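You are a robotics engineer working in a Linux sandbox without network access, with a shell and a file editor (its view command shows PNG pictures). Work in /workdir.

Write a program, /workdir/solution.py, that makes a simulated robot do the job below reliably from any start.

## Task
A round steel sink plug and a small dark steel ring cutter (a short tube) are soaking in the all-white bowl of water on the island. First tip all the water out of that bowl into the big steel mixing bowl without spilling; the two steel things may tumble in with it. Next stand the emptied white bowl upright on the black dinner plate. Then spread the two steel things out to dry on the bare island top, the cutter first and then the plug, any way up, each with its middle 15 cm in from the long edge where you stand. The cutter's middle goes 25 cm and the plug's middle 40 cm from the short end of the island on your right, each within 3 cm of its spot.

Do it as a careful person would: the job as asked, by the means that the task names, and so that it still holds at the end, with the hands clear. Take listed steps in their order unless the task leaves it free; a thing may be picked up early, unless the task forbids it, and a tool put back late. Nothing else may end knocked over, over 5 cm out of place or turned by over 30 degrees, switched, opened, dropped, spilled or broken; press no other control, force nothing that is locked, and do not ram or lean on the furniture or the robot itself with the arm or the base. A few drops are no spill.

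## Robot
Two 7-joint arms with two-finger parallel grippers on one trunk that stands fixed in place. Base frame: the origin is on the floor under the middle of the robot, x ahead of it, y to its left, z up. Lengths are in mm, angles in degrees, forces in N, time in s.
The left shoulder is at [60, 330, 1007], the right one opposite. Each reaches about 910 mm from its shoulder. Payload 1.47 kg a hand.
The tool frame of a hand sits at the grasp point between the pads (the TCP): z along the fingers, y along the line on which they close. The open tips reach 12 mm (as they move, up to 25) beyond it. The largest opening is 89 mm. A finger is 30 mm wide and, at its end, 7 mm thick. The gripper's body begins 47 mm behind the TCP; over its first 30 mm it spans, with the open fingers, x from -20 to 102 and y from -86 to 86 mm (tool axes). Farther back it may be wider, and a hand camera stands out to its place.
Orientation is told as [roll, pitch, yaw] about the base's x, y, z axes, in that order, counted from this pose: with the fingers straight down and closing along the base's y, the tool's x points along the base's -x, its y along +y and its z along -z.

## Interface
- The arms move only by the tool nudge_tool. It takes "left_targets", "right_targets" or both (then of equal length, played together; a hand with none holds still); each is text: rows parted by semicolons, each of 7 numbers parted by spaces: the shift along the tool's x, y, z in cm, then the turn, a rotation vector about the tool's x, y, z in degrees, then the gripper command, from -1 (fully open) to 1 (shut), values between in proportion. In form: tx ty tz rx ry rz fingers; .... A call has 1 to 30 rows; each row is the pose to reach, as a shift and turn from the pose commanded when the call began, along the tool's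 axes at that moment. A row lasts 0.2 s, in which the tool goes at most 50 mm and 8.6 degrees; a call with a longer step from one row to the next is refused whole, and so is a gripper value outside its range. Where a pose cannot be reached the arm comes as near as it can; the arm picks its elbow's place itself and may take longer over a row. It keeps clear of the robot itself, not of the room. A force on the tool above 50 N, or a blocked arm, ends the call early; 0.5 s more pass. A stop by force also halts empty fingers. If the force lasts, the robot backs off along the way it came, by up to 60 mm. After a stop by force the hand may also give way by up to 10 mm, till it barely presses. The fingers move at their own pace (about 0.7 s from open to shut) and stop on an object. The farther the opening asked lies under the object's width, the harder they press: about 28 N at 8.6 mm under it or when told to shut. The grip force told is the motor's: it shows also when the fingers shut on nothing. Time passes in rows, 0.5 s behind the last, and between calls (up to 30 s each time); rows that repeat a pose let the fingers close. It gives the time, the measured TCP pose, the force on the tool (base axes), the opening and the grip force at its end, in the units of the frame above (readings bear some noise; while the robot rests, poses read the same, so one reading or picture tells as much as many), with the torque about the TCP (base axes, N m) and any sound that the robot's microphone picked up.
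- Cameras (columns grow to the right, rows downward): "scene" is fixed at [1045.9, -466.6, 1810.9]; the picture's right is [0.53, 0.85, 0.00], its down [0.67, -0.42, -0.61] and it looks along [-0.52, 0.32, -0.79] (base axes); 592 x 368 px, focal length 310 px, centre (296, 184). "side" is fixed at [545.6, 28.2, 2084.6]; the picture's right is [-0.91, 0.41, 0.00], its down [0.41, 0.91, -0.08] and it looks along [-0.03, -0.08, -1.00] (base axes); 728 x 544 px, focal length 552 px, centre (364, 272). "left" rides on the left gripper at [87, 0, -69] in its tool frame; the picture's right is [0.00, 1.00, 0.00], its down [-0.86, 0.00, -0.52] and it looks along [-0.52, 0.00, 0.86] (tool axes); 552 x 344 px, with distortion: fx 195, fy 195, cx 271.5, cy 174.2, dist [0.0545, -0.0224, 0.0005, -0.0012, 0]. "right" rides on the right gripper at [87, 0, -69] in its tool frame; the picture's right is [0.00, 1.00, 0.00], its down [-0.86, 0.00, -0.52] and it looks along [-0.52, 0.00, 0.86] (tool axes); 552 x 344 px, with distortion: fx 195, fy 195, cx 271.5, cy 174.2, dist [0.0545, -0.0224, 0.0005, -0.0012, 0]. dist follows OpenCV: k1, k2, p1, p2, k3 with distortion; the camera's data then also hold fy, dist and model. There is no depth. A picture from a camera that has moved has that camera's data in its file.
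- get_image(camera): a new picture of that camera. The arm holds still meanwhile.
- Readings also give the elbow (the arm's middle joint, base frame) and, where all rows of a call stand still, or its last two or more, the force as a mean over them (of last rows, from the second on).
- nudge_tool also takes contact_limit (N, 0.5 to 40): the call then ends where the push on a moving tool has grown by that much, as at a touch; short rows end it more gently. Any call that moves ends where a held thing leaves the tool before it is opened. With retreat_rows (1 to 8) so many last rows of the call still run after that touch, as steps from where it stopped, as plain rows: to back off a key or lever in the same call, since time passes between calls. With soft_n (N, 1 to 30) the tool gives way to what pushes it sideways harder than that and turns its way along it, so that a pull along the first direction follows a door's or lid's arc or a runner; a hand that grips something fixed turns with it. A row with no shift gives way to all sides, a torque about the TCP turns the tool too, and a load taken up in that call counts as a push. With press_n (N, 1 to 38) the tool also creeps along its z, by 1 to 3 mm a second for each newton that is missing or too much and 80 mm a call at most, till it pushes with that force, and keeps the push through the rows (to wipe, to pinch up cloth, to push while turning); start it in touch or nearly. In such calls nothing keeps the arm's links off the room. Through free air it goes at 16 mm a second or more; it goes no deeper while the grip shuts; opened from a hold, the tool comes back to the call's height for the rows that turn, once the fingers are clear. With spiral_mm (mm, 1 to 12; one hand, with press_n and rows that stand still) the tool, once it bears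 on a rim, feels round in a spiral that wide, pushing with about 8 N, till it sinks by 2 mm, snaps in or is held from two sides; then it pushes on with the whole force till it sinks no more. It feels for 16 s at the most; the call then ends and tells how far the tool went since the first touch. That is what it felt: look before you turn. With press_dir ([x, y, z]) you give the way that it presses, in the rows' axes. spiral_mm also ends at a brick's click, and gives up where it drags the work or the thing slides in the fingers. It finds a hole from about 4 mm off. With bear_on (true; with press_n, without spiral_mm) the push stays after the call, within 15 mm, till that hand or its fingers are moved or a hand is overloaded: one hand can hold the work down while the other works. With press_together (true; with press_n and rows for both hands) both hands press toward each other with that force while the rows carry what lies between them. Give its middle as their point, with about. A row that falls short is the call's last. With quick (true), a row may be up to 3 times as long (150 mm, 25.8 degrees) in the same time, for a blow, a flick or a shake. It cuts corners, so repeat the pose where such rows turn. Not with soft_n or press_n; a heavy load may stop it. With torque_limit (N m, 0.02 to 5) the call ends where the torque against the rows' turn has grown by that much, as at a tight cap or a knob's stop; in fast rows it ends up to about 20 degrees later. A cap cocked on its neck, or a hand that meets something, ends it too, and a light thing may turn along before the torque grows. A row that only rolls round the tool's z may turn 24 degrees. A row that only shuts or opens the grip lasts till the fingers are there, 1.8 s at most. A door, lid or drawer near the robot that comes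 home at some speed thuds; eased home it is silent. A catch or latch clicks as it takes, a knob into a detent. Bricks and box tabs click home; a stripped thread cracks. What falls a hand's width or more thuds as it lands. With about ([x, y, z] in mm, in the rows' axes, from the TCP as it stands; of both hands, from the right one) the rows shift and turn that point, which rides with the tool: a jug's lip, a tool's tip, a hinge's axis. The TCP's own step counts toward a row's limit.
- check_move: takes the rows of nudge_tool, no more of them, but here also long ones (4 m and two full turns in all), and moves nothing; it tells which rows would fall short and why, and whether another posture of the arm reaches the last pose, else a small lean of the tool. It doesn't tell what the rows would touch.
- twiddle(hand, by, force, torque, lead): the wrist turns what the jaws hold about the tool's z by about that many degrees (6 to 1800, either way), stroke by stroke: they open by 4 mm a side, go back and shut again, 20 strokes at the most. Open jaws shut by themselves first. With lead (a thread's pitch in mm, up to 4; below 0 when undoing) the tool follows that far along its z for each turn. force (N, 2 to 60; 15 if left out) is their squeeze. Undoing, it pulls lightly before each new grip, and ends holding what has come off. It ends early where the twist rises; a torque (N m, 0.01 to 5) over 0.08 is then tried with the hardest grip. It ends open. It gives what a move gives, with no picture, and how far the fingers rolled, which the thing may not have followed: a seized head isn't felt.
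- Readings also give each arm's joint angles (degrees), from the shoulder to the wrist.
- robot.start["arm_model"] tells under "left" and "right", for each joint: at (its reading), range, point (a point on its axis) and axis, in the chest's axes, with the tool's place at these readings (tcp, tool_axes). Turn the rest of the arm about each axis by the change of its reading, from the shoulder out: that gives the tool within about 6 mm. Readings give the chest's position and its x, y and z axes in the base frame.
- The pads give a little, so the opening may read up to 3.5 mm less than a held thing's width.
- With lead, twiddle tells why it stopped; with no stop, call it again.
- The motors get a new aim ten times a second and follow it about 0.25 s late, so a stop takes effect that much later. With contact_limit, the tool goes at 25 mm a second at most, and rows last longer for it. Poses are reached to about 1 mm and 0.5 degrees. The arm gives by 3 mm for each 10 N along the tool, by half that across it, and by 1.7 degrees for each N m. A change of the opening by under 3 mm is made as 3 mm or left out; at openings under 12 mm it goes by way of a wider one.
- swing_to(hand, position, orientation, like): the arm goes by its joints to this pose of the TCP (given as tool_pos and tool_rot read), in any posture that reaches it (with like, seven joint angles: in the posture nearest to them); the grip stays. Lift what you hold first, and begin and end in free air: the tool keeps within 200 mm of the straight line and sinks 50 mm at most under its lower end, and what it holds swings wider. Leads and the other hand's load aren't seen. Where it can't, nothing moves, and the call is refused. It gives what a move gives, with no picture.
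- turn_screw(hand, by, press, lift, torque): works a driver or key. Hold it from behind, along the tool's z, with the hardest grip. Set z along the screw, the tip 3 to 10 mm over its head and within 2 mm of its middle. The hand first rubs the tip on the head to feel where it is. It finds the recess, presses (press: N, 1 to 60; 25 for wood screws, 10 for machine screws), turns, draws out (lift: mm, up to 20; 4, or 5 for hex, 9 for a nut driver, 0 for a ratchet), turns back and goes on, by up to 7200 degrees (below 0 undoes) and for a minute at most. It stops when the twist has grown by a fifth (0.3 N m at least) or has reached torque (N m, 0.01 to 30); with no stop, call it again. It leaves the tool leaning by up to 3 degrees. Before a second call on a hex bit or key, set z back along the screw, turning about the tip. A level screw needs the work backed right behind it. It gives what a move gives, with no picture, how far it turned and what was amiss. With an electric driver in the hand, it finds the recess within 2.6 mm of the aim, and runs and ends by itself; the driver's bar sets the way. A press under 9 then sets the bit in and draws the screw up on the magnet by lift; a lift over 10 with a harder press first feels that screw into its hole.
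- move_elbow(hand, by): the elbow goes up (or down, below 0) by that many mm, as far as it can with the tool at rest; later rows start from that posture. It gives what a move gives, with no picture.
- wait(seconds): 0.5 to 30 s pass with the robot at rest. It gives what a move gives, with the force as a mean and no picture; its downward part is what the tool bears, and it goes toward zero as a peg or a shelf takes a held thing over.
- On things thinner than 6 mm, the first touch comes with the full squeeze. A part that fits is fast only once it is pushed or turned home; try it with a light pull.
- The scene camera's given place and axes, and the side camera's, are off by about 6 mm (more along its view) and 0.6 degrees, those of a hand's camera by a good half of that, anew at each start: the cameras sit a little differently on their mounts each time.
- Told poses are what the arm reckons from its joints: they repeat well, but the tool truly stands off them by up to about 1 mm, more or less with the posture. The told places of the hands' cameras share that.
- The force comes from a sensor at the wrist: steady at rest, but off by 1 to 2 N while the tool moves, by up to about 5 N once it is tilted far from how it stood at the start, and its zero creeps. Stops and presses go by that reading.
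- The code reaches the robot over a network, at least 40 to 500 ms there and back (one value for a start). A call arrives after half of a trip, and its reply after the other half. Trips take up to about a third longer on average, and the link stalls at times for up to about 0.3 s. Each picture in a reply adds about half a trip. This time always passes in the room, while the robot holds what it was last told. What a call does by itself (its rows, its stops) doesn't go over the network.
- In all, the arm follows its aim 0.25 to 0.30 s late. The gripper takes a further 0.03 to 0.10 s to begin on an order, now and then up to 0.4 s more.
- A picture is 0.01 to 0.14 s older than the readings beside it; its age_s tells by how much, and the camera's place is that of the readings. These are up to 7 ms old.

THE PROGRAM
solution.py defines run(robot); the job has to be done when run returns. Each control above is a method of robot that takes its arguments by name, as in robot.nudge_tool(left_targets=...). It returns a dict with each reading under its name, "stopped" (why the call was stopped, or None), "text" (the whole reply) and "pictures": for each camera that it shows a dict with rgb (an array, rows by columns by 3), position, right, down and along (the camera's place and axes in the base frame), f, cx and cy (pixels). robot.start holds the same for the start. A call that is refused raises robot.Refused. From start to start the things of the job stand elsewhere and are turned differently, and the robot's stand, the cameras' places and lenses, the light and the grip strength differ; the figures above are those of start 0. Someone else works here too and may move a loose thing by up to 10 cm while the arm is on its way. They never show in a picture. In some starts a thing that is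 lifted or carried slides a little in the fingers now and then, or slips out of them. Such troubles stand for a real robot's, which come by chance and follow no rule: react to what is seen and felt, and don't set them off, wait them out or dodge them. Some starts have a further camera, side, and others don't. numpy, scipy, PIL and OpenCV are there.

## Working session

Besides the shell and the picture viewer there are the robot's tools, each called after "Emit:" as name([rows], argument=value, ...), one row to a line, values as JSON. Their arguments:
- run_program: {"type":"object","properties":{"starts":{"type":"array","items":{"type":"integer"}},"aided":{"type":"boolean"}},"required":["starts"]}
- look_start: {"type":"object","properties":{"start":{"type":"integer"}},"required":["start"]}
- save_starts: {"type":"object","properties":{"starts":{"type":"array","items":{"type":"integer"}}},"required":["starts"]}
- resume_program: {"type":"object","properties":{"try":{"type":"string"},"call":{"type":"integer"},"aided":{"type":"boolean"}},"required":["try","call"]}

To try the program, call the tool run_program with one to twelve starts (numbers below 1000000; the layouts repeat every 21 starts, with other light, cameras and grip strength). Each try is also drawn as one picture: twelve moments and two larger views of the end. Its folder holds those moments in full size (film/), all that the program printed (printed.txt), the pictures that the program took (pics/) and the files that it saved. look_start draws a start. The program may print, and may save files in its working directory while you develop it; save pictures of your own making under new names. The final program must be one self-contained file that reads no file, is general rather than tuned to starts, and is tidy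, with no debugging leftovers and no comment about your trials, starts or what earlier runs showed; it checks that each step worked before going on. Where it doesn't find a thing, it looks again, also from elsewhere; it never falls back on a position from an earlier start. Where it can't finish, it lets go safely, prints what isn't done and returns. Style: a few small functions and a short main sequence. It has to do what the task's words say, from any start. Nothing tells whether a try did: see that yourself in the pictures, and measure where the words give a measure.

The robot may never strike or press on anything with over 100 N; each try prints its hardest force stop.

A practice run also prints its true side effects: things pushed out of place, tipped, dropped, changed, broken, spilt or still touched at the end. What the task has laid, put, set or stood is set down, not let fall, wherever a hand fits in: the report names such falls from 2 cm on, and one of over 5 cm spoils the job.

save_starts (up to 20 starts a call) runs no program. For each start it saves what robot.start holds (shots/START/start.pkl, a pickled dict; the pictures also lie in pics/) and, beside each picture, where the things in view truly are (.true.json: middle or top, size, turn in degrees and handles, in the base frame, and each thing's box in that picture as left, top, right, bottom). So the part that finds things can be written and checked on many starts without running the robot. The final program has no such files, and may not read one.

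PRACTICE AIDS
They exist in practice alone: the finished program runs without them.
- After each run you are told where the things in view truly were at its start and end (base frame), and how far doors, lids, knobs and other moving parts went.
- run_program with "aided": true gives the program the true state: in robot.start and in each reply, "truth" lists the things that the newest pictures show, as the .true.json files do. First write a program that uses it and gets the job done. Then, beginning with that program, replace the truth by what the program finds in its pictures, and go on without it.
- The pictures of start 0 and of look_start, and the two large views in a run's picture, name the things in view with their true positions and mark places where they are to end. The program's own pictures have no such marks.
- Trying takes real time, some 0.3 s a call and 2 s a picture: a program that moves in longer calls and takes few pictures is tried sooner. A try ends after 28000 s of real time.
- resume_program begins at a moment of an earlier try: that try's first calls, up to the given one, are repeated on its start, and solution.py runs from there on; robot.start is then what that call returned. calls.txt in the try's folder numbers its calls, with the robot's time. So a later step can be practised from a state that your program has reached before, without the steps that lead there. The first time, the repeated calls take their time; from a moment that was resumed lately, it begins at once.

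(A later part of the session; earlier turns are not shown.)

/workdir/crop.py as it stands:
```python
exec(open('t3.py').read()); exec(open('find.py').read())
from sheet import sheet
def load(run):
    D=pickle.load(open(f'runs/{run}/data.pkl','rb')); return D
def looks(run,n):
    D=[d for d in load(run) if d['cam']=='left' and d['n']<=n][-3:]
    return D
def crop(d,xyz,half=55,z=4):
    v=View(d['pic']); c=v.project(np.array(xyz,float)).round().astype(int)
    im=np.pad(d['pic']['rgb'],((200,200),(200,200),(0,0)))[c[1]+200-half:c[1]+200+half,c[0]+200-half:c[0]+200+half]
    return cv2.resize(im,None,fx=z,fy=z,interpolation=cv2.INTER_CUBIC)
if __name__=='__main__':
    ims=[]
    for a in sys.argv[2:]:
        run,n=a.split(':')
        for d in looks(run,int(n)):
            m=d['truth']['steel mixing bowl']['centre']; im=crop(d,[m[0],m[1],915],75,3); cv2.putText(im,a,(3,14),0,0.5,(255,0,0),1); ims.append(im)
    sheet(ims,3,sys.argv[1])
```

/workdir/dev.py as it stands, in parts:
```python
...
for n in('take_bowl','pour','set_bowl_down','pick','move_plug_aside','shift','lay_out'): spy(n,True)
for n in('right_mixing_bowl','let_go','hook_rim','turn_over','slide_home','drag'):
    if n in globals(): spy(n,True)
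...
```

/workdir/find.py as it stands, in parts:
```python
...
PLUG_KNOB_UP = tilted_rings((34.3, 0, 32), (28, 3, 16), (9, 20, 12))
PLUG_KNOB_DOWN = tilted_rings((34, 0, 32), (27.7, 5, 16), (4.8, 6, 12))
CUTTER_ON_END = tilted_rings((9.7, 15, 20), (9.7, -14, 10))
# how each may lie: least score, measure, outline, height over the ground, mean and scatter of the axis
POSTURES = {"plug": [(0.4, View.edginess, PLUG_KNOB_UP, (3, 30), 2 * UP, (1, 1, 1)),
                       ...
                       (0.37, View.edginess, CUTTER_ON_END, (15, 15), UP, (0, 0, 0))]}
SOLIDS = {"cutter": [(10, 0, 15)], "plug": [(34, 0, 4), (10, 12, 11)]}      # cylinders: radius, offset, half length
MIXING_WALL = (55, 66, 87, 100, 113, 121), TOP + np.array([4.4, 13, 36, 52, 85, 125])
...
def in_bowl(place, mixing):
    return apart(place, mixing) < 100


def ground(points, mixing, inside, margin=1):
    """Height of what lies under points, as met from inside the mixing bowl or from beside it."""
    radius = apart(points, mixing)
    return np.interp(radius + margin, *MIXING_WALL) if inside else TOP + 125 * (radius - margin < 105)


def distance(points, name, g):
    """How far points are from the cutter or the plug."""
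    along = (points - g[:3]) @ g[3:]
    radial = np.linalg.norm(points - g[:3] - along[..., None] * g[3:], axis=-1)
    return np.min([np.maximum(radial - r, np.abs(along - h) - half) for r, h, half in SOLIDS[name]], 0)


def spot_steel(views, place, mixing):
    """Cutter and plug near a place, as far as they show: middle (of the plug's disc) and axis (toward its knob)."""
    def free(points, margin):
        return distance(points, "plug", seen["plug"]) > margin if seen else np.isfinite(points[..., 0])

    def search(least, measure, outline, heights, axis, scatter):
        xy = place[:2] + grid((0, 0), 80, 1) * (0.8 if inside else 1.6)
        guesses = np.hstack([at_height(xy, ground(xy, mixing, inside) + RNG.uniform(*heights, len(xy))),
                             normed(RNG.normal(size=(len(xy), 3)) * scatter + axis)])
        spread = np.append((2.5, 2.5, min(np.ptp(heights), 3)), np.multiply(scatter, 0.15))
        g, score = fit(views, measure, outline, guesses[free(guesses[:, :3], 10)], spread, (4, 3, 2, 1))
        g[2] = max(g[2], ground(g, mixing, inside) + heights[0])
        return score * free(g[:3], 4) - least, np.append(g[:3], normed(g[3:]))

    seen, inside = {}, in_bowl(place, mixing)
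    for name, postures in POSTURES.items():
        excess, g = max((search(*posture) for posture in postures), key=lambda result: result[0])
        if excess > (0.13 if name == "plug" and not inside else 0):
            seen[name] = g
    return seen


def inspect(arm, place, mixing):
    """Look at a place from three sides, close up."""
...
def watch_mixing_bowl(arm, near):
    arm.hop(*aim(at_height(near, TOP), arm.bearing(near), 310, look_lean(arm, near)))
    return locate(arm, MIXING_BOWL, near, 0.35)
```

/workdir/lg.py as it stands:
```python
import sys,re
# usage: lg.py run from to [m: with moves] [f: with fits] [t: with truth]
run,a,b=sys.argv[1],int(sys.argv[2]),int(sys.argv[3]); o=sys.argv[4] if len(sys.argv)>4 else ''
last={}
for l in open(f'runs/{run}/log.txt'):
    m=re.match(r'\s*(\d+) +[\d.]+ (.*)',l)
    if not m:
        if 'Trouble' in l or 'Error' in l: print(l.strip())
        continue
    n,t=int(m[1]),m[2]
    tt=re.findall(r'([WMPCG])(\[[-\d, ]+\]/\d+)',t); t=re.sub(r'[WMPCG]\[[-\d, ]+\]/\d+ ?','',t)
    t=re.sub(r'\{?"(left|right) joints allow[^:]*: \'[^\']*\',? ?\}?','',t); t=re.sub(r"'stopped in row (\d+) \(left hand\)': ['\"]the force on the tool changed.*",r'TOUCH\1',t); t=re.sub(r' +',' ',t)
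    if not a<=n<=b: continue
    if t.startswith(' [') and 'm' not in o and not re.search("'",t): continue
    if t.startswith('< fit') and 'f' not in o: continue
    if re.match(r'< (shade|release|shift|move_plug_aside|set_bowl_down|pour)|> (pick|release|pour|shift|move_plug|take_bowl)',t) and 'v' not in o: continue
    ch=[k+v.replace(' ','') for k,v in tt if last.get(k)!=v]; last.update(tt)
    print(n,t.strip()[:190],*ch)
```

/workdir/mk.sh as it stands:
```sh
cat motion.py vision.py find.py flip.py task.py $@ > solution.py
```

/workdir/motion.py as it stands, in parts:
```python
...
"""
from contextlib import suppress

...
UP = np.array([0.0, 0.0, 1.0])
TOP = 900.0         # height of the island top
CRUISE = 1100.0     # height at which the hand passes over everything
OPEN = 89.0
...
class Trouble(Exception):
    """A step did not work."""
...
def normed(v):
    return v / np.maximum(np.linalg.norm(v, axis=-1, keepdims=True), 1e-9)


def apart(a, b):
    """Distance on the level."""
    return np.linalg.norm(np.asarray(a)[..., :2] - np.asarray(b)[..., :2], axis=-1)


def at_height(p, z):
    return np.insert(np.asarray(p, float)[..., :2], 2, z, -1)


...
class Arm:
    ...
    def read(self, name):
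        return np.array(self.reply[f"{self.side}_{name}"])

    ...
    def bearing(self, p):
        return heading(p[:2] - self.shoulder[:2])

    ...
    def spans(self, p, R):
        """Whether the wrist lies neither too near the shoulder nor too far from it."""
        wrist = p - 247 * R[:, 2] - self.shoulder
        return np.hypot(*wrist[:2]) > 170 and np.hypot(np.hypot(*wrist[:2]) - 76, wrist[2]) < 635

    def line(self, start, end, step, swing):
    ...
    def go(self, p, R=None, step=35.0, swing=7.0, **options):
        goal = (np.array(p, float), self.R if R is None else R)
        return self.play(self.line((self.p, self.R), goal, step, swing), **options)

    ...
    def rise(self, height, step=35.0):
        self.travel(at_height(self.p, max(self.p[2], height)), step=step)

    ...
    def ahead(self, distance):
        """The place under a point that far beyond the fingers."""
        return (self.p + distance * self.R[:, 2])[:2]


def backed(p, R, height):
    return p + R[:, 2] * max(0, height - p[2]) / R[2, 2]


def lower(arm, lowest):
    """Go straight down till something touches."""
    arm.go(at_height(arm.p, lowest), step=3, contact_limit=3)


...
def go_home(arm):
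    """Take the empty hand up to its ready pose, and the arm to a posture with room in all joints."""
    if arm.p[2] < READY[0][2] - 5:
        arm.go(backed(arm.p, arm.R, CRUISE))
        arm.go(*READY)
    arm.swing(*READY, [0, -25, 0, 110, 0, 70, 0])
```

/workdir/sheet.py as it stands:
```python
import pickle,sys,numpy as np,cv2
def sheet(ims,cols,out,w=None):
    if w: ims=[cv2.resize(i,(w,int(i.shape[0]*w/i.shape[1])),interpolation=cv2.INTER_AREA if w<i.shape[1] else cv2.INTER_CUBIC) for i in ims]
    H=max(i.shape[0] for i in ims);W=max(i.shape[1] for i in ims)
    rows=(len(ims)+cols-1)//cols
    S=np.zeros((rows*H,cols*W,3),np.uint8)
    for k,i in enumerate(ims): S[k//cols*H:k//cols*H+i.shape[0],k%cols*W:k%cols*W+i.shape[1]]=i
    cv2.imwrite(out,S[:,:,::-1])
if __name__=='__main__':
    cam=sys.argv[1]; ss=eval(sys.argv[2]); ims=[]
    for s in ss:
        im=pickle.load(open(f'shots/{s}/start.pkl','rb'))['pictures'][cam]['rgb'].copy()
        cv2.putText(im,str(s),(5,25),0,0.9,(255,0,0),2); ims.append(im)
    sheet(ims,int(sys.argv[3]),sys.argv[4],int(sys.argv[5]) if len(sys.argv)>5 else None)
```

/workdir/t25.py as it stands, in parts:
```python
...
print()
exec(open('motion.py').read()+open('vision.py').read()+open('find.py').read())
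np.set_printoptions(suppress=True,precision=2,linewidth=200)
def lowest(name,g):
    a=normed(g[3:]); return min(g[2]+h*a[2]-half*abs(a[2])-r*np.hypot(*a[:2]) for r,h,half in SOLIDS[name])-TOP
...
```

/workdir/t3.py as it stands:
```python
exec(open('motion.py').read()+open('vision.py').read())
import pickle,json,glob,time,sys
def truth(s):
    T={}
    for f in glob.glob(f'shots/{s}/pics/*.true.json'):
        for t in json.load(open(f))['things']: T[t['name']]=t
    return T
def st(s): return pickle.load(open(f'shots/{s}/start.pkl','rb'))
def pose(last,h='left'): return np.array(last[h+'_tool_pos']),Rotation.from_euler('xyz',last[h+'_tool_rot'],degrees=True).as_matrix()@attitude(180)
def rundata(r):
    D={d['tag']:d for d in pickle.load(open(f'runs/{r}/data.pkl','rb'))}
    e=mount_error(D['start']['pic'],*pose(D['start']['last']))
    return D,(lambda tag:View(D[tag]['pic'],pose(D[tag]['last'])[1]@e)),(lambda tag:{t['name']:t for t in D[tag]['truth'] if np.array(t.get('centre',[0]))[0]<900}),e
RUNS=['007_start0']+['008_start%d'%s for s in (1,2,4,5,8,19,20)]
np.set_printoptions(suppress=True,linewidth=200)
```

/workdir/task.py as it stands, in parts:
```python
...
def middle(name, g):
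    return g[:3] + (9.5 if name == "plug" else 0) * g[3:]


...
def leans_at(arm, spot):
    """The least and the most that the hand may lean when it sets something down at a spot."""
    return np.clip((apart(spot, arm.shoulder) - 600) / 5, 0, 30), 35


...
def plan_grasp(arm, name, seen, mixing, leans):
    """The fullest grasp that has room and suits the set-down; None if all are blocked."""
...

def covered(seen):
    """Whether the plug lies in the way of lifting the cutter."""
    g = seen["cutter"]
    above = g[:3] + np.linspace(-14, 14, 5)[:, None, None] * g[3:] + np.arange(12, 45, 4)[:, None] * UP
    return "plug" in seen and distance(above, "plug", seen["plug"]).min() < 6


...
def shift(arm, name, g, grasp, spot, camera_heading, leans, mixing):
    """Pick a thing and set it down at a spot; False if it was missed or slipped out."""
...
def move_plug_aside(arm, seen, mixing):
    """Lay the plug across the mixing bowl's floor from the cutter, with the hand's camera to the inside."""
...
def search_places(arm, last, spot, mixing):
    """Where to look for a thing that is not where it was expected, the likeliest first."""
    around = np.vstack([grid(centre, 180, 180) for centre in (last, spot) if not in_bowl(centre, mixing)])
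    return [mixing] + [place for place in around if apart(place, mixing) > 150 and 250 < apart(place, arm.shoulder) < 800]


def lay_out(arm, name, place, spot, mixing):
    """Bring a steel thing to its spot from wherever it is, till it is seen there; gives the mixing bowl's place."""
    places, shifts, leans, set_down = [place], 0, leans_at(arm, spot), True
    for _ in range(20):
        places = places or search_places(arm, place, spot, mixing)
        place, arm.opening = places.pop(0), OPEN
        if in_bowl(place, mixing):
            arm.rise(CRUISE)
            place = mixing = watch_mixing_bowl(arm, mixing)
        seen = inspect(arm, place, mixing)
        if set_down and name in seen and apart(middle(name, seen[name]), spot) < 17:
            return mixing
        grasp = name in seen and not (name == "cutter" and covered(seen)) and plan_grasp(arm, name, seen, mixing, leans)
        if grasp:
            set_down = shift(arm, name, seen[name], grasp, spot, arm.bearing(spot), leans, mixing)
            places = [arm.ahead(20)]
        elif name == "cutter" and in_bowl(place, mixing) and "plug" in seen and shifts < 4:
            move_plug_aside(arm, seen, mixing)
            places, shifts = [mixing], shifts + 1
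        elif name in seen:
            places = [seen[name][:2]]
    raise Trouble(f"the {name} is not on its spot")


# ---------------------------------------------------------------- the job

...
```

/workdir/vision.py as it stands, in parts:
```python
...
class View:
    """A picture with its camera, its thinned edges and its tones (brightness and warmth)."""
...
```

```bash
cd /workdir && python3 - <<'EOF'
def rep(s,a,b):
    assert s.count(a)==1,(s.count(a),a)
    return s.replace(a,b)
f=open('find.py').read()
a=f.index('# how each may lie'); b=f.index('SOLIDS =')
f=f[:a]+'''# how each may lie: least score (on the top, in the bowl), measure, outline, height, mean and scatter of the axis
POSTURES = {"plug": [((0.4, 0.4), View.edginess, PLUG_KNOB_UP, (3, 30), 2 * UP, (1, 1, 1)),
                     ((0.4, 0.4), View.edginess, PLUG_KNOB_DOWN, (15, 35), -2 * UP, (1, 1, 1))],
            "cutter": [((0.6, 0.42), View.darkness, cutter_outline, (10, 10), 0, (1, 1, 0)),
                       ((0.73, 0.55), View.darkness, cutter_outline, (10, 30), 0, (1, 1, 1)),
                       ((0.37, 0.37), View.edginess, CUTTER_ON_END, (15, 15), UP, (0, 0, 0))]}
'''+f[b:]
f=rep(f,'''def spot_steel(''','''def lowest(name, g):
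    return min(g[2] + h * g[5] - half * abs(g[5]) - r * np.hypot(g[3], g[4]) for r, h, half in SOLIDS[name])


def spot_steel(''')
f=rep(f,'''    def search(least,''','''    def search(name, least,''')
f=rep(f,'''        g[2] = max(g[2], ground(g, mixing, inside) + heights[0])
        return score * free(g[:3], 4) - least, np.append(g[:3], normed(g[3:]))
''','''        g[2], g[3:] = max(g[2], ground(g, mixing, inside) + heights[0]), normed(g[3:])
        possible = free(g[:3], 4) and (inside or abs(lowest(name, g) - TOP) < 10)
        return score * possible - least[int(inside)], g
''')
f=rep(f,"search(*posture)","search(name, *posture)")
f=rep(f,'''if excess > (0.13 if name == "plug" and not inside else 0):''','''if excess > 0:''')
open('find.py','w').write(f)

m=open('motion.py').read()
m=rep(m,'''        return np.hypot(*wrist[:2]) > 170 and np.hypot(np.hypot(*wrist[:2]) - 76, wrist[2]) < 635
''','''        x, y, z = wrist @ R
        return np.hypot(*wrist[:2]) > 170 and np.hypot(np.hypot(x, y) - 76, z) < 630
''')
m=rep(m,'''def lower(arm, lowest):
    """Go straight down till something touches."""
    arm.go(at_height(arm.p, lowest),''','''def lower(arm, height):
    """Go straight down toward a height till something touches."""
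    arm.go(at_height(arm.p, height),''')
open('motion.py','w').write(m)

t=open('task.py').read()
a=t.index('def lay_out'); b=t.index('# ---------------------------------------------------------------- the job')
t=t[:a]+'''def lay_out(arm, name, place, spot, mixing):
    """Bring a steel thing to its spot from wherever it is, till it is seen there; gives the mixing bowl's place."""
    places, shifts, leans, set_down = [place], 0, leans_at(arm, spot), True
    for _ in range(24):
        places = places or search_places(arm, place, spot, mixing)
        place, arm.opening = places.pop(0), OPEN
        with recovering(arm):
            if in_bowl(place, mixing):
                place = mixing = watch_mixing_bowl(arm, mixing)
            seen = inspect(arm, place, mixing)
            if set_down and name in seen and apart(middle(name, seen[name]), spot) < 17:
                return mixing
            grasp = name in seen and not covered(name, seen) and plan_grasp(arm, name, seen, mixing, leans)
            if grasp:
                set_down = shift(arm, name, seen[name], grasp, spot, arm.bearing(spot), leans, mixing)
                places = [arm.ahead(20)]
            elif name == "cutter" and in_bowl(place, mixing) and "plug" in seen and shifts < 4:
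                places, shifts = [mixing], shifts + 1
                move_plug_aside(arm, seen, mixing)
            elif name in seen:
                places = [seen[name][:2]]
    raise Trouble(f"the {name} is not on its spot")


'''+t[b:]
t=rep(t,'''def covered(seen):
    """Whether the plug lies in the way of lifting the cutter."""
    g = seen["cutter"]
''','''def covered(name, seen):
    """Whether this is the cutter, and the plug lies in the way of lifting it."""
    g = seen[name]
''')
t=rep(t,'''return "plug" in seen and distance(above''','''return name == "cutter" and "plug" in seen and distance(above''')
open('task.py','w').write(t)
m=open('motion.py').read()
m=rep(m,"from contextlib import suppress","from contextlib import contextmanager, suppress")
m+='''

@contextmanager
def recovering(arm):
    """After trouble with an empty hand, go home so that the step can be tried anew."""
    try:
        yield
    except Trouble:
        if arm.holds:
            raise
        go_home(arm)
'''
open('motion.py','w').write(m)
EOF
tail -45 motion.py
```

```text
    def grip(self, opening):
        self.opening, self.holds = min(opening, OPEN), False
        self.play([(self.p, self.R)])
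        self.holds = opening == 0 and self.read("finger_gap") > 3
        return self.read("finger_gap")

    def ahead(self, distance):
        """The place under a point that far beyond the fingers."""
        return (self.p + distance * self.R[:, 2])[:2]


def backed(p, R, height):
    return p + R[:, 2] * max(0, height - p[2]) / R[2, 2]


def lower(arm, height):
    """Go straight down toward a height till something touches."""
    arm.go(at_height(arm.p, height), step=3, contact_limit=3)


def leave_bowl(arm):
    """Let go of a bowl's wall gently, and draw back along the fingers."""
    arm.grip(22)
    arm.grip(32)
    arm.travel(arm.p - 80 * arm.R[:, 2], step=15)


def go_home(arm):
    """Take the empty hand up to its ready pose, and the arm to a posture with room in all joints."""
    if arm.p[2] < READY[0][2] - 5:
        arm.go(backed(arm.p, arm.R, CRUISE))
        arm.go(*READY)
    arm.swing(*READY, [0, -25, 0, 110, 0, 70, 0])


@contextmanager
def recovering(arm):
    """After trouble with an empty hand, go home so that the step can be tried anew."""
    try:
        yield
    except Trouble:
        if arm.holds:
            raise
        go_home(arm)
```

```bash
cd /workdir && python3 - <<'EOF'
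def rep(s,a,b):
    assert s.count(a)==1,(s.count(a),a)
    return s.replace(a,b)
m=open('motion.py').read()
m=m[:m.index('\n\n@contextmanager')]
m=rep(m,"from contextlib import contextmanager, suppress","from contextlib import suppress")
m=rep(m,"arm.go(backed(arm.p, arm.R, CRUISE))","arm.go(at_height(arm.p, max(arm.p[2], CRUISE)))")
open('motion.py','w').write(m)
t=open('task.py').read()
t=rep(t,'''        with recovering(arm):
            if in_bowl(place, mixing):
''','''        try:
            if in_bowl(arm.p, mixing):
                arm.rise(CRUISE)
            if in_bowl(place, mixing):
''')
t=rep(t,'''                places = [seen[name][:2]]
''','''                places = [seen[name][:2]]
        except Trouble:
            if arm.holds:
                raise
            go_home(arm)
''')
open('task.py','w').write(t)
d=open('dev.py').read()
d=d.replace("'slide_home','drag')","'slide_home','drag','go_home')")
open('dev.py','w').write(d)
EOF
sh mk.sh dev.py; python3 -c "import solution"; sed -n '/^def lay_out/,/^# ----/p' task.py
```

```text
def lay_out(arm, name, place, spot, mixing):
    """Bring a steel thing to its spot from wherever it is, till it is seen there; gives the mixing bowl's place."""
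    places, shifts, leans, set_down = [place], 0, leans_at(arm, spot), True
    for _ in range(24):
        places = places or search_places(arm, place, spot, mixing)
        place, arm.opening = places.pop(0), OPEN
        try:
            if in_bowl(arm.p, mixing):
                arm.rise(CRUISE)
            if in_bowl(place, mixing):
                place = mixing = watch_mixing_bowl(arm, mixing)
            seen = inspect(arm, place, mixing)
            if set_down and name in seen and apart(middle(name, seen[name]), spot) < 17:
                return mixing
            grasp = name in seen and not covered(name, seen) and plan_grasp(arm, name, seen, mixing, leans)
            if grasp:
                set_down = shift(arm, name, seen[name], grasp, spot, arm.bearing(spot), leans, mixing)
                places = [arm.ahead(20)]
            elif name == "cutter" and in_bowl(place, mixing) and "plug" in seen and shifts < 4:
                places, shifts = [mixing], shifts + 1
                move_plug_aside(arm, seen, mixing)
            elif name in seen:
                places = [seen[name][:2]]
        except Trouble:
            if arm.holds:
                raise
            go_home(arm)
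    raise Trouble(f"the {name} is not on its spot")


# ---------------------------------------------------------------- the job
```

Emit:
run_program(starts=[53,27,28,29,30,31,33,34,35,36], aided=true)

```text
start 53: the program ran to its end; ended at 446 s after 281 calls; force stops 0; side effects: mixing bowl was pushed out of place; picture: runs/023_start53/film.png
truly, at the start (base frame, mm): cereal bowl middle [560.0, -30.0, 934.0], turned -90.0 degrees; steel mixing bowl middle [536.0, 533.0, 963.0], turned 117.0 degrees; dinner plate middle [780.0, -100.0, 912.0], turned -90.0 degrees; dark steel cookie cutter middle [560.0, -52.0, 930.0], turned -90.0 degrees; concrete island top top [764.0, 630.0, 900.0], turned -90.0 degrees; plug middle [560.0, -30.0, 921.0], turned -90.0 degrees
truly, at the end (base frame, mm): cereal bowl middle [776.0, -97.0, 940.0], turned -86.0 degrees; steel mixing bowl middle [537.0, 533.0, 962.0], turned 11.0 degrees; dinner plate middle [780.0, -100.0, 912.0], turned -90.0 degrees; dark steel cookie cutter middle [478.0, -211.0, 910.0], turned -52.0 degrees; concrete island top top [764.0, 630.0, 900.0], turned -90.0 degrees; plug middle [486.0, -59.0, 913.0], turned -37.0 degrees
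truly, parts that move: top right island unit pan drawer slides from 0 (shut) to 685 (open) mm: 0 at the start, 0 to 0 on the way, 0 at the end; middle right island unit pan drawer slides from 0 (shut) to 685 (open) mm: 0 at the start, 0 to 0 on the way, 0 at the end

start 27: the program ran to its end; ended at 330 s after 176 calls; force stops 0; side effects: none; picture: runs/023_start27/film.png
truly, at the start (base frame, mm): cereal bowl middle [560.0, 70.0, 934.0], turned -90.0 degrees; steel mixing bowl middle [495.0, 420.0, 962.0], turned -74.0 degrees; dinner plate middle [780.0, 0.0, 912.0], turned -90.0 degrees; dark steel cookie cutter middle [560.0, 48.0, 930.0], turned -90.0 degrees; concrete island top top [764.0, 730.0, 900.0], turned -90.0 degrees; plug middle [560.0, 70.0, 921.0], turned -90.0 degrees
truly, at the end (base frame, mm): cereal bowl middle [785.0, 1.0, 940.0], turned -86.0 degrees; steel mixing bowl middle [495.0, 421.0, 962.0], turned -74.0 degrees; dinner plate middle [780.0, 0.0, 912.0], turned -90.0 degrees; dark steel cookie cutter middle [474.0, -107.0, 910.0], turned 44.0 degrees; concrete island top top [764.0, 730.0, 900.0], turned -90.0 degrees; plug middle [482.0, 36.0, 913.0], turned -56.0 degrees
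truly, parts that move: top right island unit pan drawer slides from 0 (shut) to 685 (open) mm: 0 at the start, 0 to 0 on the way, 0 at the end; middle right island unit pan drawer slides from 0 (shut) to 685 (open) mm: 0 at the start, 0 to 0 on the way, 0 at the end

start 28: the program ran to its end; ended at 290 s after 175 calls; force stops 0; side effects: none; picture: runs/023_start28/film.png
truly, at the start (base frame, mm): cereal bowl middle [560.0, 70.0, 934.0], turned -90.0 degrees; steel mixing bowl middle [449.0, 412.0, 962.0], turned 18.0 degrees; dinner plate middle [780.0, 0.0, 912.0], turned -90.0 degrees; dark steel cookie cutter middle [560.0, 48.0, 930.0], turned -90.0 degrees; concrete island top top [764.0, 730.0, 900.0], turned -90.0 degrees; plug middle [560.0, 70.0, 921.0], turned -90.0 degrees
truly, at the end (base frame, mm): cereal bowl middle [784.0, 1.0, 940.0], turned -87.0 degrees; steel mixing bowl middle [449.0, 412.0, 962.0], turned 18.0 degrees; dinner plate middle [780.0, 0.0, 912.0], turned -90.0 degrees; dark steel cookie cutter middle [477.0, -108.0, 910.0], turned -137.0 degrees; plug middle [481.0, 41.0, 913.0], turned -16.0 degrees
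truly, parts that move: top right island unit pan drawer slides from 0 (shut) to 685 (open) mm: 0 at the start, 0 to 0 on the way, 0 at the end; middle right island unit pan drawer slides from 0 (shut) to 685 (open) mm: 0 at the start, 0 to 0 on the way, 0 at the end

start 29: the program ran to its end; ended at 312 s after 178 calls; force stops 0; side effects: none; picture: runs/023_start29/film.png
truly, at the start (base frame, mm): cereal bowl middle [610.0, 20.0, 934.0], turned -90.0 degrees; steel mixing bowl middle [535.0, 476.0, 962.0], turned 63.0 degrees; dinner plate middle [830.0, -50.0, 912.0], turned -90.0 degrees; dark steel cookie cutter middle [610.0, -2.0, 930.0], turned -90.0 degrees; concrete island top top [814.0, 680.0, 900.0], turned -90.0 degrees; plug middle [610.0, 20.0, 921.0], turned -90.0 degrees
truly, at the end (base frame, mm): cereal bowl middle [825.0, -42.0, 940.0], turned -86.0 degrees; steel mixing bowl middle [535.0, 476.0, 962.0], turned 63.0 degrees; dinner plate middle [830.0, -50.0, 912.0], turned -90.0 degrees; dark steel cookie cutter middle [527.0, -156.0, 915.0], turned 39.0 degrees; concrete island top top [814.0, 680.0, 900.0], turned -90.0 degrees; plug middle [532.0, -14.0, 913.0], turned -163.0 degrees
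truly, parts that move: top right island unit pan drawer slides from 0 (shut) to 685 (open) mm: 0 at the start, 0 to 0 on the way, 0 at the end; middle right island unit pan drawer slides from 0 (shut) to 685 (open) mm: 0 at the start, 0 to 0 on the way, 0 at the end; right middle island unit door turns from 0 (shut) to 108 (open) degrees: 0 at the start, 0 to 0 on the way, 0 at the end

start 30: the program ran to its end; ended at 591 s after 330 calls; force stops 0; side effects: none; picture: runs/023_start30/film.png
truly, at the start (base frame, mm): cereal bowl middle [560.0, 70.0, 934.0], turned -90.0 degrees; steel mixing bowl middle [514.0, 475.0, 962.0], turned -17.0 degrees; dinner plate middle [780.0, 0.0, 912.0], turned -90.0 degrees; dark steel cookie cutter middle [560.0, 48.0, 930.0], turned -90.0 degrees; concrete island top top [764.0, 730.0, 900.0], turned -90.0 degrees; plug middle [560.0, 70.0, 921.0], turned -90.0 degrees
truly, at the end (base frame, mm): cereal bowl middle [789.0, 1.0, 940.0], turned -88.0 degrees; steel mixing bowl middle [513.0, 475.0, 962.0], turned -17.0 degrees; dinner plate middle [780.0, 0.0, 912.0], turned -90.0 degrees; dark steel cookie cutter middle [484.0, -114.0, 910.0], turned 134.0 degrees; concrete island top top [764.0, 730.0, 900.0], turned -90.0 degrees; plug middle [479.0, 40.0, 913.0], turned 37.0 degrees
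truly, parts that move: top right island unit pan drawer slides from 0 (shut) to 685 (open) mm: 0 at the start, 0 to 0 on the way, 0 at the end; middle right island unit pan drawer slides from 0 (shut) to 685 (open) mm: 0 at the start, 0 to 0 on the way, 0 at the end

start 31: the program ran to its end; ended at 309 s after 175 calls; force stops 0; side effects: none; picture: runs/023_start31/film.png
truly, at the start (base frame, mm): cereal bowl middle [610.0, 70.0, 934.0], turned -90.0 degrees; steel mixing bowl middle [536.0, 393.0, 962.0], turned 172.0 degrees; dinner plate middle [830.0, 0.0, 912.0], turned -90.0 degrees; dark steel cookie cutter middle [610.0, 48.0, 930.0], turned -90.0 degrees; concrete island top top [814.0, 730.0, 900.0], turned -90.0 degrees; plug middle [610.0, 70.0, 921.0], turned -90.0 degrees
truly, at the end (base frame, mm): cereal bowl middle [826.0, 1.0, 940.0], turned -90.0 degrees; steel mixing bowl middle [536.0, 394.0, 962.0], turned 171.0 degrees; dinner plate middle [830.0, 0.0, 912.0], turned -90.0 degrees; dark steel cookie cutter middle [527.0, -109.0, 910.0], turned -133.0 degrees; concrete island top top [814.0, 730.0, 900.0], turned -90.0 degrees; plug middle [536.0, 35.0, 913.0], turned 11.0 degrees
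truly, parts that move: top right island unit pan drawer slides from 0 (shut) to 685 (open) mm: 0 at the start, 0 to 0 on the way, 0 at the end; middle right island unit pan drawer slides from 0 (shut) to 685 (open) mm: 0 at the start, 0 to 0 on the way, 0 at the end

start 33: the program ran to its end; ended at 834 s after 471 calls; force stops 0; side effects: none; picture: runs/023_start33/film.png
truly, at the start (base frame, mm): cereal bowl middle [410.0, -180.0, 934.0], turned -90.0 degrees; steel mixing bowl middle [342.0, 276.0, 962.0], turned 5.0 degrees; dinner plate middle [630.0, -250.0, 912.0], turned -90.0 degrees; dark steel cookie cutter middle [410.0, -202.0, 930.0], turned -90.0 degrees; concrete island top top [614.0, 480.0, 900.0], turned -90.0 degrees; plug middle [410.0, -180.0, 921.0], turned -90.0 degrees; teaspoon middle [590.0, -10.0, 907.0], turned -10.0 degrees
truly, at the end (base frame, mm): cereal bowl middle [635.0, -257.0, 940.0], turned -76.0 degrees; steel mixing bowl middle [343.0, 276.0, 962.0], turned 5.0 degrees; dinner plate middle [630.0, -250.0, 912.0], turned -90.0 degrees; dark steel cookie cutter middle [332.0, -368.0, 910.0], turned -159.0 degrees; plug middle [358.0, 299.0, 917.0], turned -150.0 degrees
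truly, parts that move: top right island unit pan drawer slides from 0 (shut) to 685 (open) mm: 0 at the start, 0 to 0 on the way, 0 at the end
Stopped: the cutter is not on its spot. Not done: lay out the cutter; lay out the plug.

start 34: the program ran to its end; ended at 363 s after 212 calls; force stops 0; side effects: none; picture: runs/023_start34/film.png
truly, at the start (base frame, mm): cereal bowl middle [560.0, -30.0, 934.0], turned -90.0 degrees; steel mixing bowl middle [482.0, 345.0, 962.0], turned -1.0 degrees; dinner plate middle [780.0, -100.0, 912.0], turned -90.0 degrees; dark steel cookie cutter middle [560.0, -52.0, 930.0], turned -90.0 degrees; concrete island top top [764.0, 630.0, 900.0], turned -90.0 degrees; plug middle [560.0, -30.0, 921.0], turned -90.0 degrees
truly, at the end (base frame, mm): cereal bowl middle [784.0, -97.0, 940.0], turned -81.0 degrees; steel mixing bowl middle [481.0, 347.0, 962.0], turned -1.0 degrees; dinner plate middle [780.0, -100.0, 912.0], turned -90.0 degrees; dark steel cookie cutter middle [480.0, -211.0, 910.0], turned -53.0 degrees; concrete island top top [764.0, 630.0, 900.0], turned -90.0 degrees; plug middle [480.0, -61.0, 913.0], turned -17.0 degrees
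truly, parts that move: top right island unit pan drawer slides from 0 (shut) to 685 (open) mm: 0 at the start, 0 to 0 on the way, 0 at the end; middle right island unit pan drawer slides from 0 (shut) to 685 (open) mm: 0 at the start, 0 to 0 on the way, 0 at the end; right middle island unit door turns from 0 (shut) to 108 (open) degrees: 0 at the start, 0 to 0 on the way, 0 at the end

start 35: the program ran to its end; ended at 392 s after 214 calls; force stops 0; side effects: none; picture: runs/023_start35/film.png
truly, at the start (base frame, mm): cereal bowl middle [610.0, 20.0, 934.0], turned -90.0 degrees; steel mixing bowl middle [529.0, 355.0, 962.0], turned 78.0 degrees; dinner plate middle [830.0, -50.0, 912.0], turned -90.0 degrees; dark steel cookie cutter middle [610.0, -2.0, 930.0], turned -90.0 degrees; concrete island top top [814.0, 680.0, 900.0], turned -90.0 degrees; plug middle [610.0, 20.0, 921.0], turned -90.0 degrees
truly, at the end (base frame, mm): 
truly, parts that move: top right island unit pan drawer slides from 0 (shut) to 685 (open) mm: 0 at the start, 0 to 0 on the way, 0 at the end; middle right island unit pan drawer slides from 0 (shut) to 685 (open) mm: 0 at the start, 0 to 0 on the way, 0 at the end

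start 36: the program ran to its end; ended at 441 s after 265 calls; force stops 0; side effects: none; picture: runs/023_start36/film.png
truly, at the start (base frame, mm): cereal bowl middle [610.0, 20.0, 934.0], turned -90.0 degrees; steel mixing bowl middle [568.0, 498.0, 962.0], turned 28.0 degrees; dinner plate middle [830.0, -50.0, 912.0], turned -90.0 degrees; dark steel cookie cutter middle [610.0, -2.0, 930.0], turned -90.0 degrees; concrete island top top [814.0, 680.0, 900.0], turned -90.0 degrees; plug middle [610.0, 20.0, 921.0], turned -90.0 degrees
truly, at the end (base frame, mm): cereal bowl middle [825.0, -41.0, 940.0], turned -86.0 degrees; steel mixing bowl middle [568.0, 498.0, 962.0], turned 28.0 degrees; dinner plate middle [830.0, -50.0, 912.0], turned -90.0 degrees; dark steel cookie cutter middle [527.0, -163.0, 910.0], turned -137.0 degrees; concrete island top top [814.0, 680.0, 900.0], turned -90.0 degrees; plug middle [532.0, -8.0, 913.0], turned -55.0 degrees
truly, parts that move: top right island unit pan drawer slides from 0 (shut) to 685 (open) mm: 0 at the start, 0 to 0 on the way, 0 at the end; middle right island unit pan drawer slides from 0 (shut) to 685 (open) mm: 0 at the start, 0 to 0 on the way, 0 at the end
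```

```bash
cd /workdir && python3 lg.py 023_start33 60 260 f | cut -c1-200 | grep -v "check:" | head -75; echo; python3 lg.py 023_start30 60 330 | cut -c1-200 | grep -v "check:"; echo;  python3 lg.py 023_start35 150 330 | cut -c1-200 | grep -v "check:"
```

```text
62 < fit ([ 634.4 -257.2] 0.79)
62 < fit ([ 633.5 -256.4] 0.76)
62 < locate [ 633.5 -256.4] W[800,-490,934]/0 M[342,276,962]/0 P[630,-250,912]/0 C[409,-205,1087]/0 G[409,-183,1079]/0
65 < fit ([ 630.8 -252.2] 0.47)
65 < fit ([ 628.3 -251.1] 0.20)
65 < locate [ 628.3 -251.1]
65 > lay_out (. cutter [341.3 274.4] [ 330.5 -361.9 900. ] [341.3 274.4])
73 < fit ([341.3 274.3] 0.58)
73 < fit ([341.6 274.5] 0.55)
73 < locate [341.6 274.5] W[635,-257,940]/0
82 < fit ([359.3 268.61 928.21 0.61 1.08 1.32] 0.48)
82 < fit ([358.43 266.16 929.39 -0.39 -0.63 -0.91] 0.58)
82 < fit ([320.17 260.9 914.4 -0.96 -1.2 0. ] 0.43)
82 < fit ([321. 257.38 924.34 0.66 0.25 0.94] 0.54)
82 < fit ([322.26 245.21 919.4 0. 0. 1. ] 0.21)
82 < spot_steel {plug:[358.43 266.16 929.39 -0.33 -0.54 -0.78] cutter:[320.17 260.9 914.4 -0.62 -0.78 0. ]}
82 < covered True
83 < plan_grasp ([355.8 266.6 938.3] R(y43 l16) 68)
91 < pick True
111 < fit ([341.5 274.4] 0.59)
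111 < fit ([341.6 274.4] 0.57)
111 < locate [341.6 274.4]
120 < fit ([363.7 275.99 928.09 0.06 -0.87 1.04] 0.43)
120 < fit ([364.15 275.93 930.14 -0.04 1.04 -1.21] 0.55)
120 < fit ([318.29 257.22 914.4 -0.85 -1.03 0. ] 0.74)
120 < fit ([316.42 256.87 910.87 -0.08 0.22 -0.54] 0.80)
120 < fit ([340.12 312.76 919.4 0. 0. 1. ] 0.21)
120 < spot_steel {plug:[364.15 275.93 930.14 -0.03 0.65 -0.76] cutter:[318.29 257.22 914.4 -0.64 -0.77 0. ]}
120 < covered True
121 < plan_grasp ([362.4 280.2 946.3] R(y-83 l10) 68)
129 < pick True
148 < fit ([341.3 274.4] 0.58)
148 < fit ([341.5 274.7] 0.53)
148 < locate [341.5 274.7]
157 < fit ([361.84 283.62 923.85 -0.06 0.43 -0.5 ] 0.42)
157 < fit ([364.16 282.31 929.42 -0.13 0.78 -0.96] 0.54)
157 < fit ([313.26 259.51 914.4 0.92 1.08 0. ] 0.81)
157 < fit ([312.85 258.02 916.71 -1.01 -0.59 -1.11] 0.82)
157 < fit ([325.74 265.31 919.4 0. 0. 1. ] 0.22)
157 < spot_steel {plug:[364.16 282.31 929.42 -0.11 0.63 -0.77] cutter:[313.26 259.51 914.4 0.65 0.76 0. ]}
157 < covered False
158 < plan_grasp ([313.5 258.3 931.2] R(y49 l4) 20)
166 < pick True
190 < fit ([ 325.64 -365.81 883.14 1.36 0.49 0.18] 0.34)
190 < fit ([ 331.05 -363.03 894.09 -1.5 -0.58 0.2 ] 0.42)
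190 < fit ([ 330.53 -369.63 910. -0.36 0.97 0. ] 0.54)
190 < fit ([ 330.41 -369.34 912.4 0.4 -1.1 -0.24] 0.55)
190 < fit ([ 326.18 -378.09 915. 0. 0. 1. ] 0.23)
190 < spot_steel {} C[340,14,953]/117
197 < fit ([341.2 274.3] 0.59)
197 < fit ([341.5 274.4] 0.55)
197 < locate [341.5 274.4]
206 < fit ([363.79 279.25 928.61 0.08 -1.05 1.1 ] 0.43)
206 < fit ([364.53 281.57 930.17 -0.11 0.67 -0.78] 0.58)
206 < fit ([334.19 285.21 914.4 0.26 -0.96 0. ] 0.34)
206 < fit ([331.15 290.28 912.05 -0.43 0.07 -0.94] 0.42)
206 < fit ([376.06 243.04 919.4 0. 0. 1. ] 0.14)
206 < spot_steel {plug:[364.53 281.57 930.17 -0.11 0.65 -0.75]}
207 < plan_grasp ([361.3 287.4 938.5] R(y-71 l9) 68)
215 < pick True
234 < fit ([341.4 274.1] 0.59)
234 < fit ([341.5 274.4] 0.57)
234 < locate [341.5 274.4]
243 < fit ([320.69 260.63 924.96 0.37 -0.14 0.72] 0.49)
243 < fit ([324.16 258.5 929.98 -0.71 0.49 -0.96] 0.72)
243 < fit ([305.82 331.76 921.53 -1.21 -0.86 0. ] 0.27)
243 < fit ([298.07 283.53 941.27 -0.87 -0.15 -1.22] 0.39)
243 < fit ([344.68 313.29 919.4 0. 0. 1. ] 0.15)
243 < spot_steel {plug:[324.16 258.5 929.98 -0.55 0.38 -0.74]}
244 < plan_grasp ([321.6 264.1 938.7] R(y-48 l12) 68)
252 < pick True

63 < locate [787.9 0.9] W[950,-240,934]/0 M[514,475,962]/0 P[780,0,912]/0 C[558,49,1072]/10 G[556,72,1065]/10
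66 < locate [781.4 -0.2]
66 > lay_out (. cutter [515.5 473.1] [ 480.9 -110.7 900. ] [515.5 473.1])
74 < locate [514.6 473.8] W[789,1,940]/0
83 < spot_steel {plug:[511.19 472.58 920.55 -0.43 0.14 0.89]}
84 < plan_grasp ([497.5 477.2 949.3] R(y-2 l27) 19)
92 < pick True
112 < locate [514.7 473.9]
121 < spot_steel {plug:[539.5 480.4 921.28 0.28 0.39 0.88]}
122 < plan_grasp ([550.5 495.8 950.2] R(y-121 l14) 19)
131 < pick True
151 < locate [514.8 474.1]
160 < spot_steel {plug:[494.47 465.81 918.28 -0.35 0.11 0.93] cutter:[524.16 459.53 914.4 0.4 0.92 0. ]}
160 < covered True
161 < plan_grasp ([483.4 469.4 948.1] R(y4 l22) 19)
169 < pick True M[513,475,962]/0
188 < locate [513.5 474.3]
197 < spot_steel {plug:[509.63 489.46 915.37 -0.2 0.23 0.95] cutter:[529.79 453.04 914.4 -0.35 -0.94 0. ]}
197 < covered True
198 < plan_grasp ([504.2 496.8 946.1] R(y-7 l18) 19)
206 < pick True
225 < locate [513.5 474.5]
234 < spot_steel {plug:[499.23 492.87 907.4 -0.02 0.01 1. ] cutter:[529.72 451.78 914.4 0.36 0.93 0. ]}
234 < covered False
235 < plan_grasp ([528. 452.4 940.6] R(y159 l2) 30)
244 < pick True
268 < spot_steel {cutter:[ 484.28 -115.64 910. -0.72 -0.7 0. ]} C[484,-114,910]/90
268 < lay_out [513.5 474.5]
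268 > lay_out (. plug [513.5 474.5] [480.8 39.3 900. ] [513.5 474.5])
275 < locate [513.4 474.2]
284 < spot_steel {plug:[499.16 492.93 907.4 -0.01 0.02 1. ]}
284 < covered False
285 < plan_grasp ([500.8 487.7 939.6] R(y-72 l1) 19)
293 < pick True
316 < spot_steel {plug:[478.56 38.62 903. 0.06 -0.03 1. ] cutter:[ 484.69 -110.81 918.45 0.41 -0.07 -0.91]} G[479,40,913]/0
316 < lay_out [513.4 474.2]
316 > lay_out (. cutter [ 480.9 -110.7 900. ] [ 480.9 -110.7 900. ] [513.4 474.2])
327 < spot_steel {cutter:[ 484.44 -115.95 910. -0.72 -0.7 0. ]}
327 < lay_out [513.4 474.2]
327 > let_go (. [559.2 70.4])
327 > go_home (.)
330 < go_home None
330 < let_go None
330 END

150 < spot_steel {cutter:[ 533.65 -162.66 915. 0. 0. 1. ]} W[530,338,1092]/0 M[532,356,962]/0 P[830,-50,912]/0 C[533,-162,916]/175 G[557,355,917]/180
150 < lay_out [531.1 356.5]
150 > lay_out (. plug [531.1 356.5] [532.6 -11.7 900. ] [531.1 356.5])
157 < locate [531.6 356.6]
166 < spot_steel {plug:[554.13 354.16 926.47 0.28 -0.01 -0.96]}
166 < covered False
167 < plan_grasp ([551.1 354.7 934.5] R(y145 l9) 68)
176 < pick True
200 < spot_steel {plug:[538.1 -12.31 922.96 -0.13 0.2 -0.97] cutter:[ 536.16 -160.46 918.87 -0.01 -0.06 -1. ]}
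200 < lay_out [531.6 356.6]
200 > lay_out (. cutter [ 533.4 -161.7 900. ] [ 533.4 -161.7 900. ] [531.6 356.6])
211 < spot_steel {cutter:[ 536.13 -165.09 915. 0. 0. 1. ]}
211 < lay_out [531.6 356.6]
211 > let_go (. [606.2 20. ])
211 > go_home (.)
214 < go_home None
214 < let_go None
214 END
```

```bash
cd /workdir && cat > t26.py <<'EOF'
exec(open('crop.py').read().split("if __name__")[0])
ims=[]
for run,n,xyz in (('023_start33',190,(330,-368,910)),('018_start12',146,(330,-368,910)),('023_start35',211,(535,-163,915)),('023_start30',316,(484,-114,910))):
    for d in looks(run,n): ims.append(crop(d,xyz,40,4))
sheet(ims,3,'v/a.png')
EOF
python3 t26.py; python3 lg.py 018_start12 0 300 | grep spot_steel | cut -c1-150
```

```text
79 < spot_steel {plug:[339.94 316.3 926.3 -0.02 0.01 1. ]}
114 < spot_steel {plug:[340.37 250.04 909.79 -0.01 0.1 0.99] cutter:[338.15 317.19 914.4 -0.44 0.9 0. ]}
142 < spot_steel {cutter:[ 321.69 -364.73 910. -0.34 0.94 0. ]} C[339,20,949]/63
158 < spot_steel {plug:[340.27 249.99 909.38 -0.01 0.09 1. ]}
187 < spot_steel {plug:[ 327.04 -207.3 903. 0.06 -0.03 1. ] cutter:[ 322.47 -364.51 910. -0.34 0.94 0. ]} G[328,-208,913]/0
198 < spot_steel {plug:[ 327.47 -208.51 906.44 -0.02 0.02 1. ] cutter:[ 321.79 -364.93 910. -0.32 0.95 0. ]}
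```

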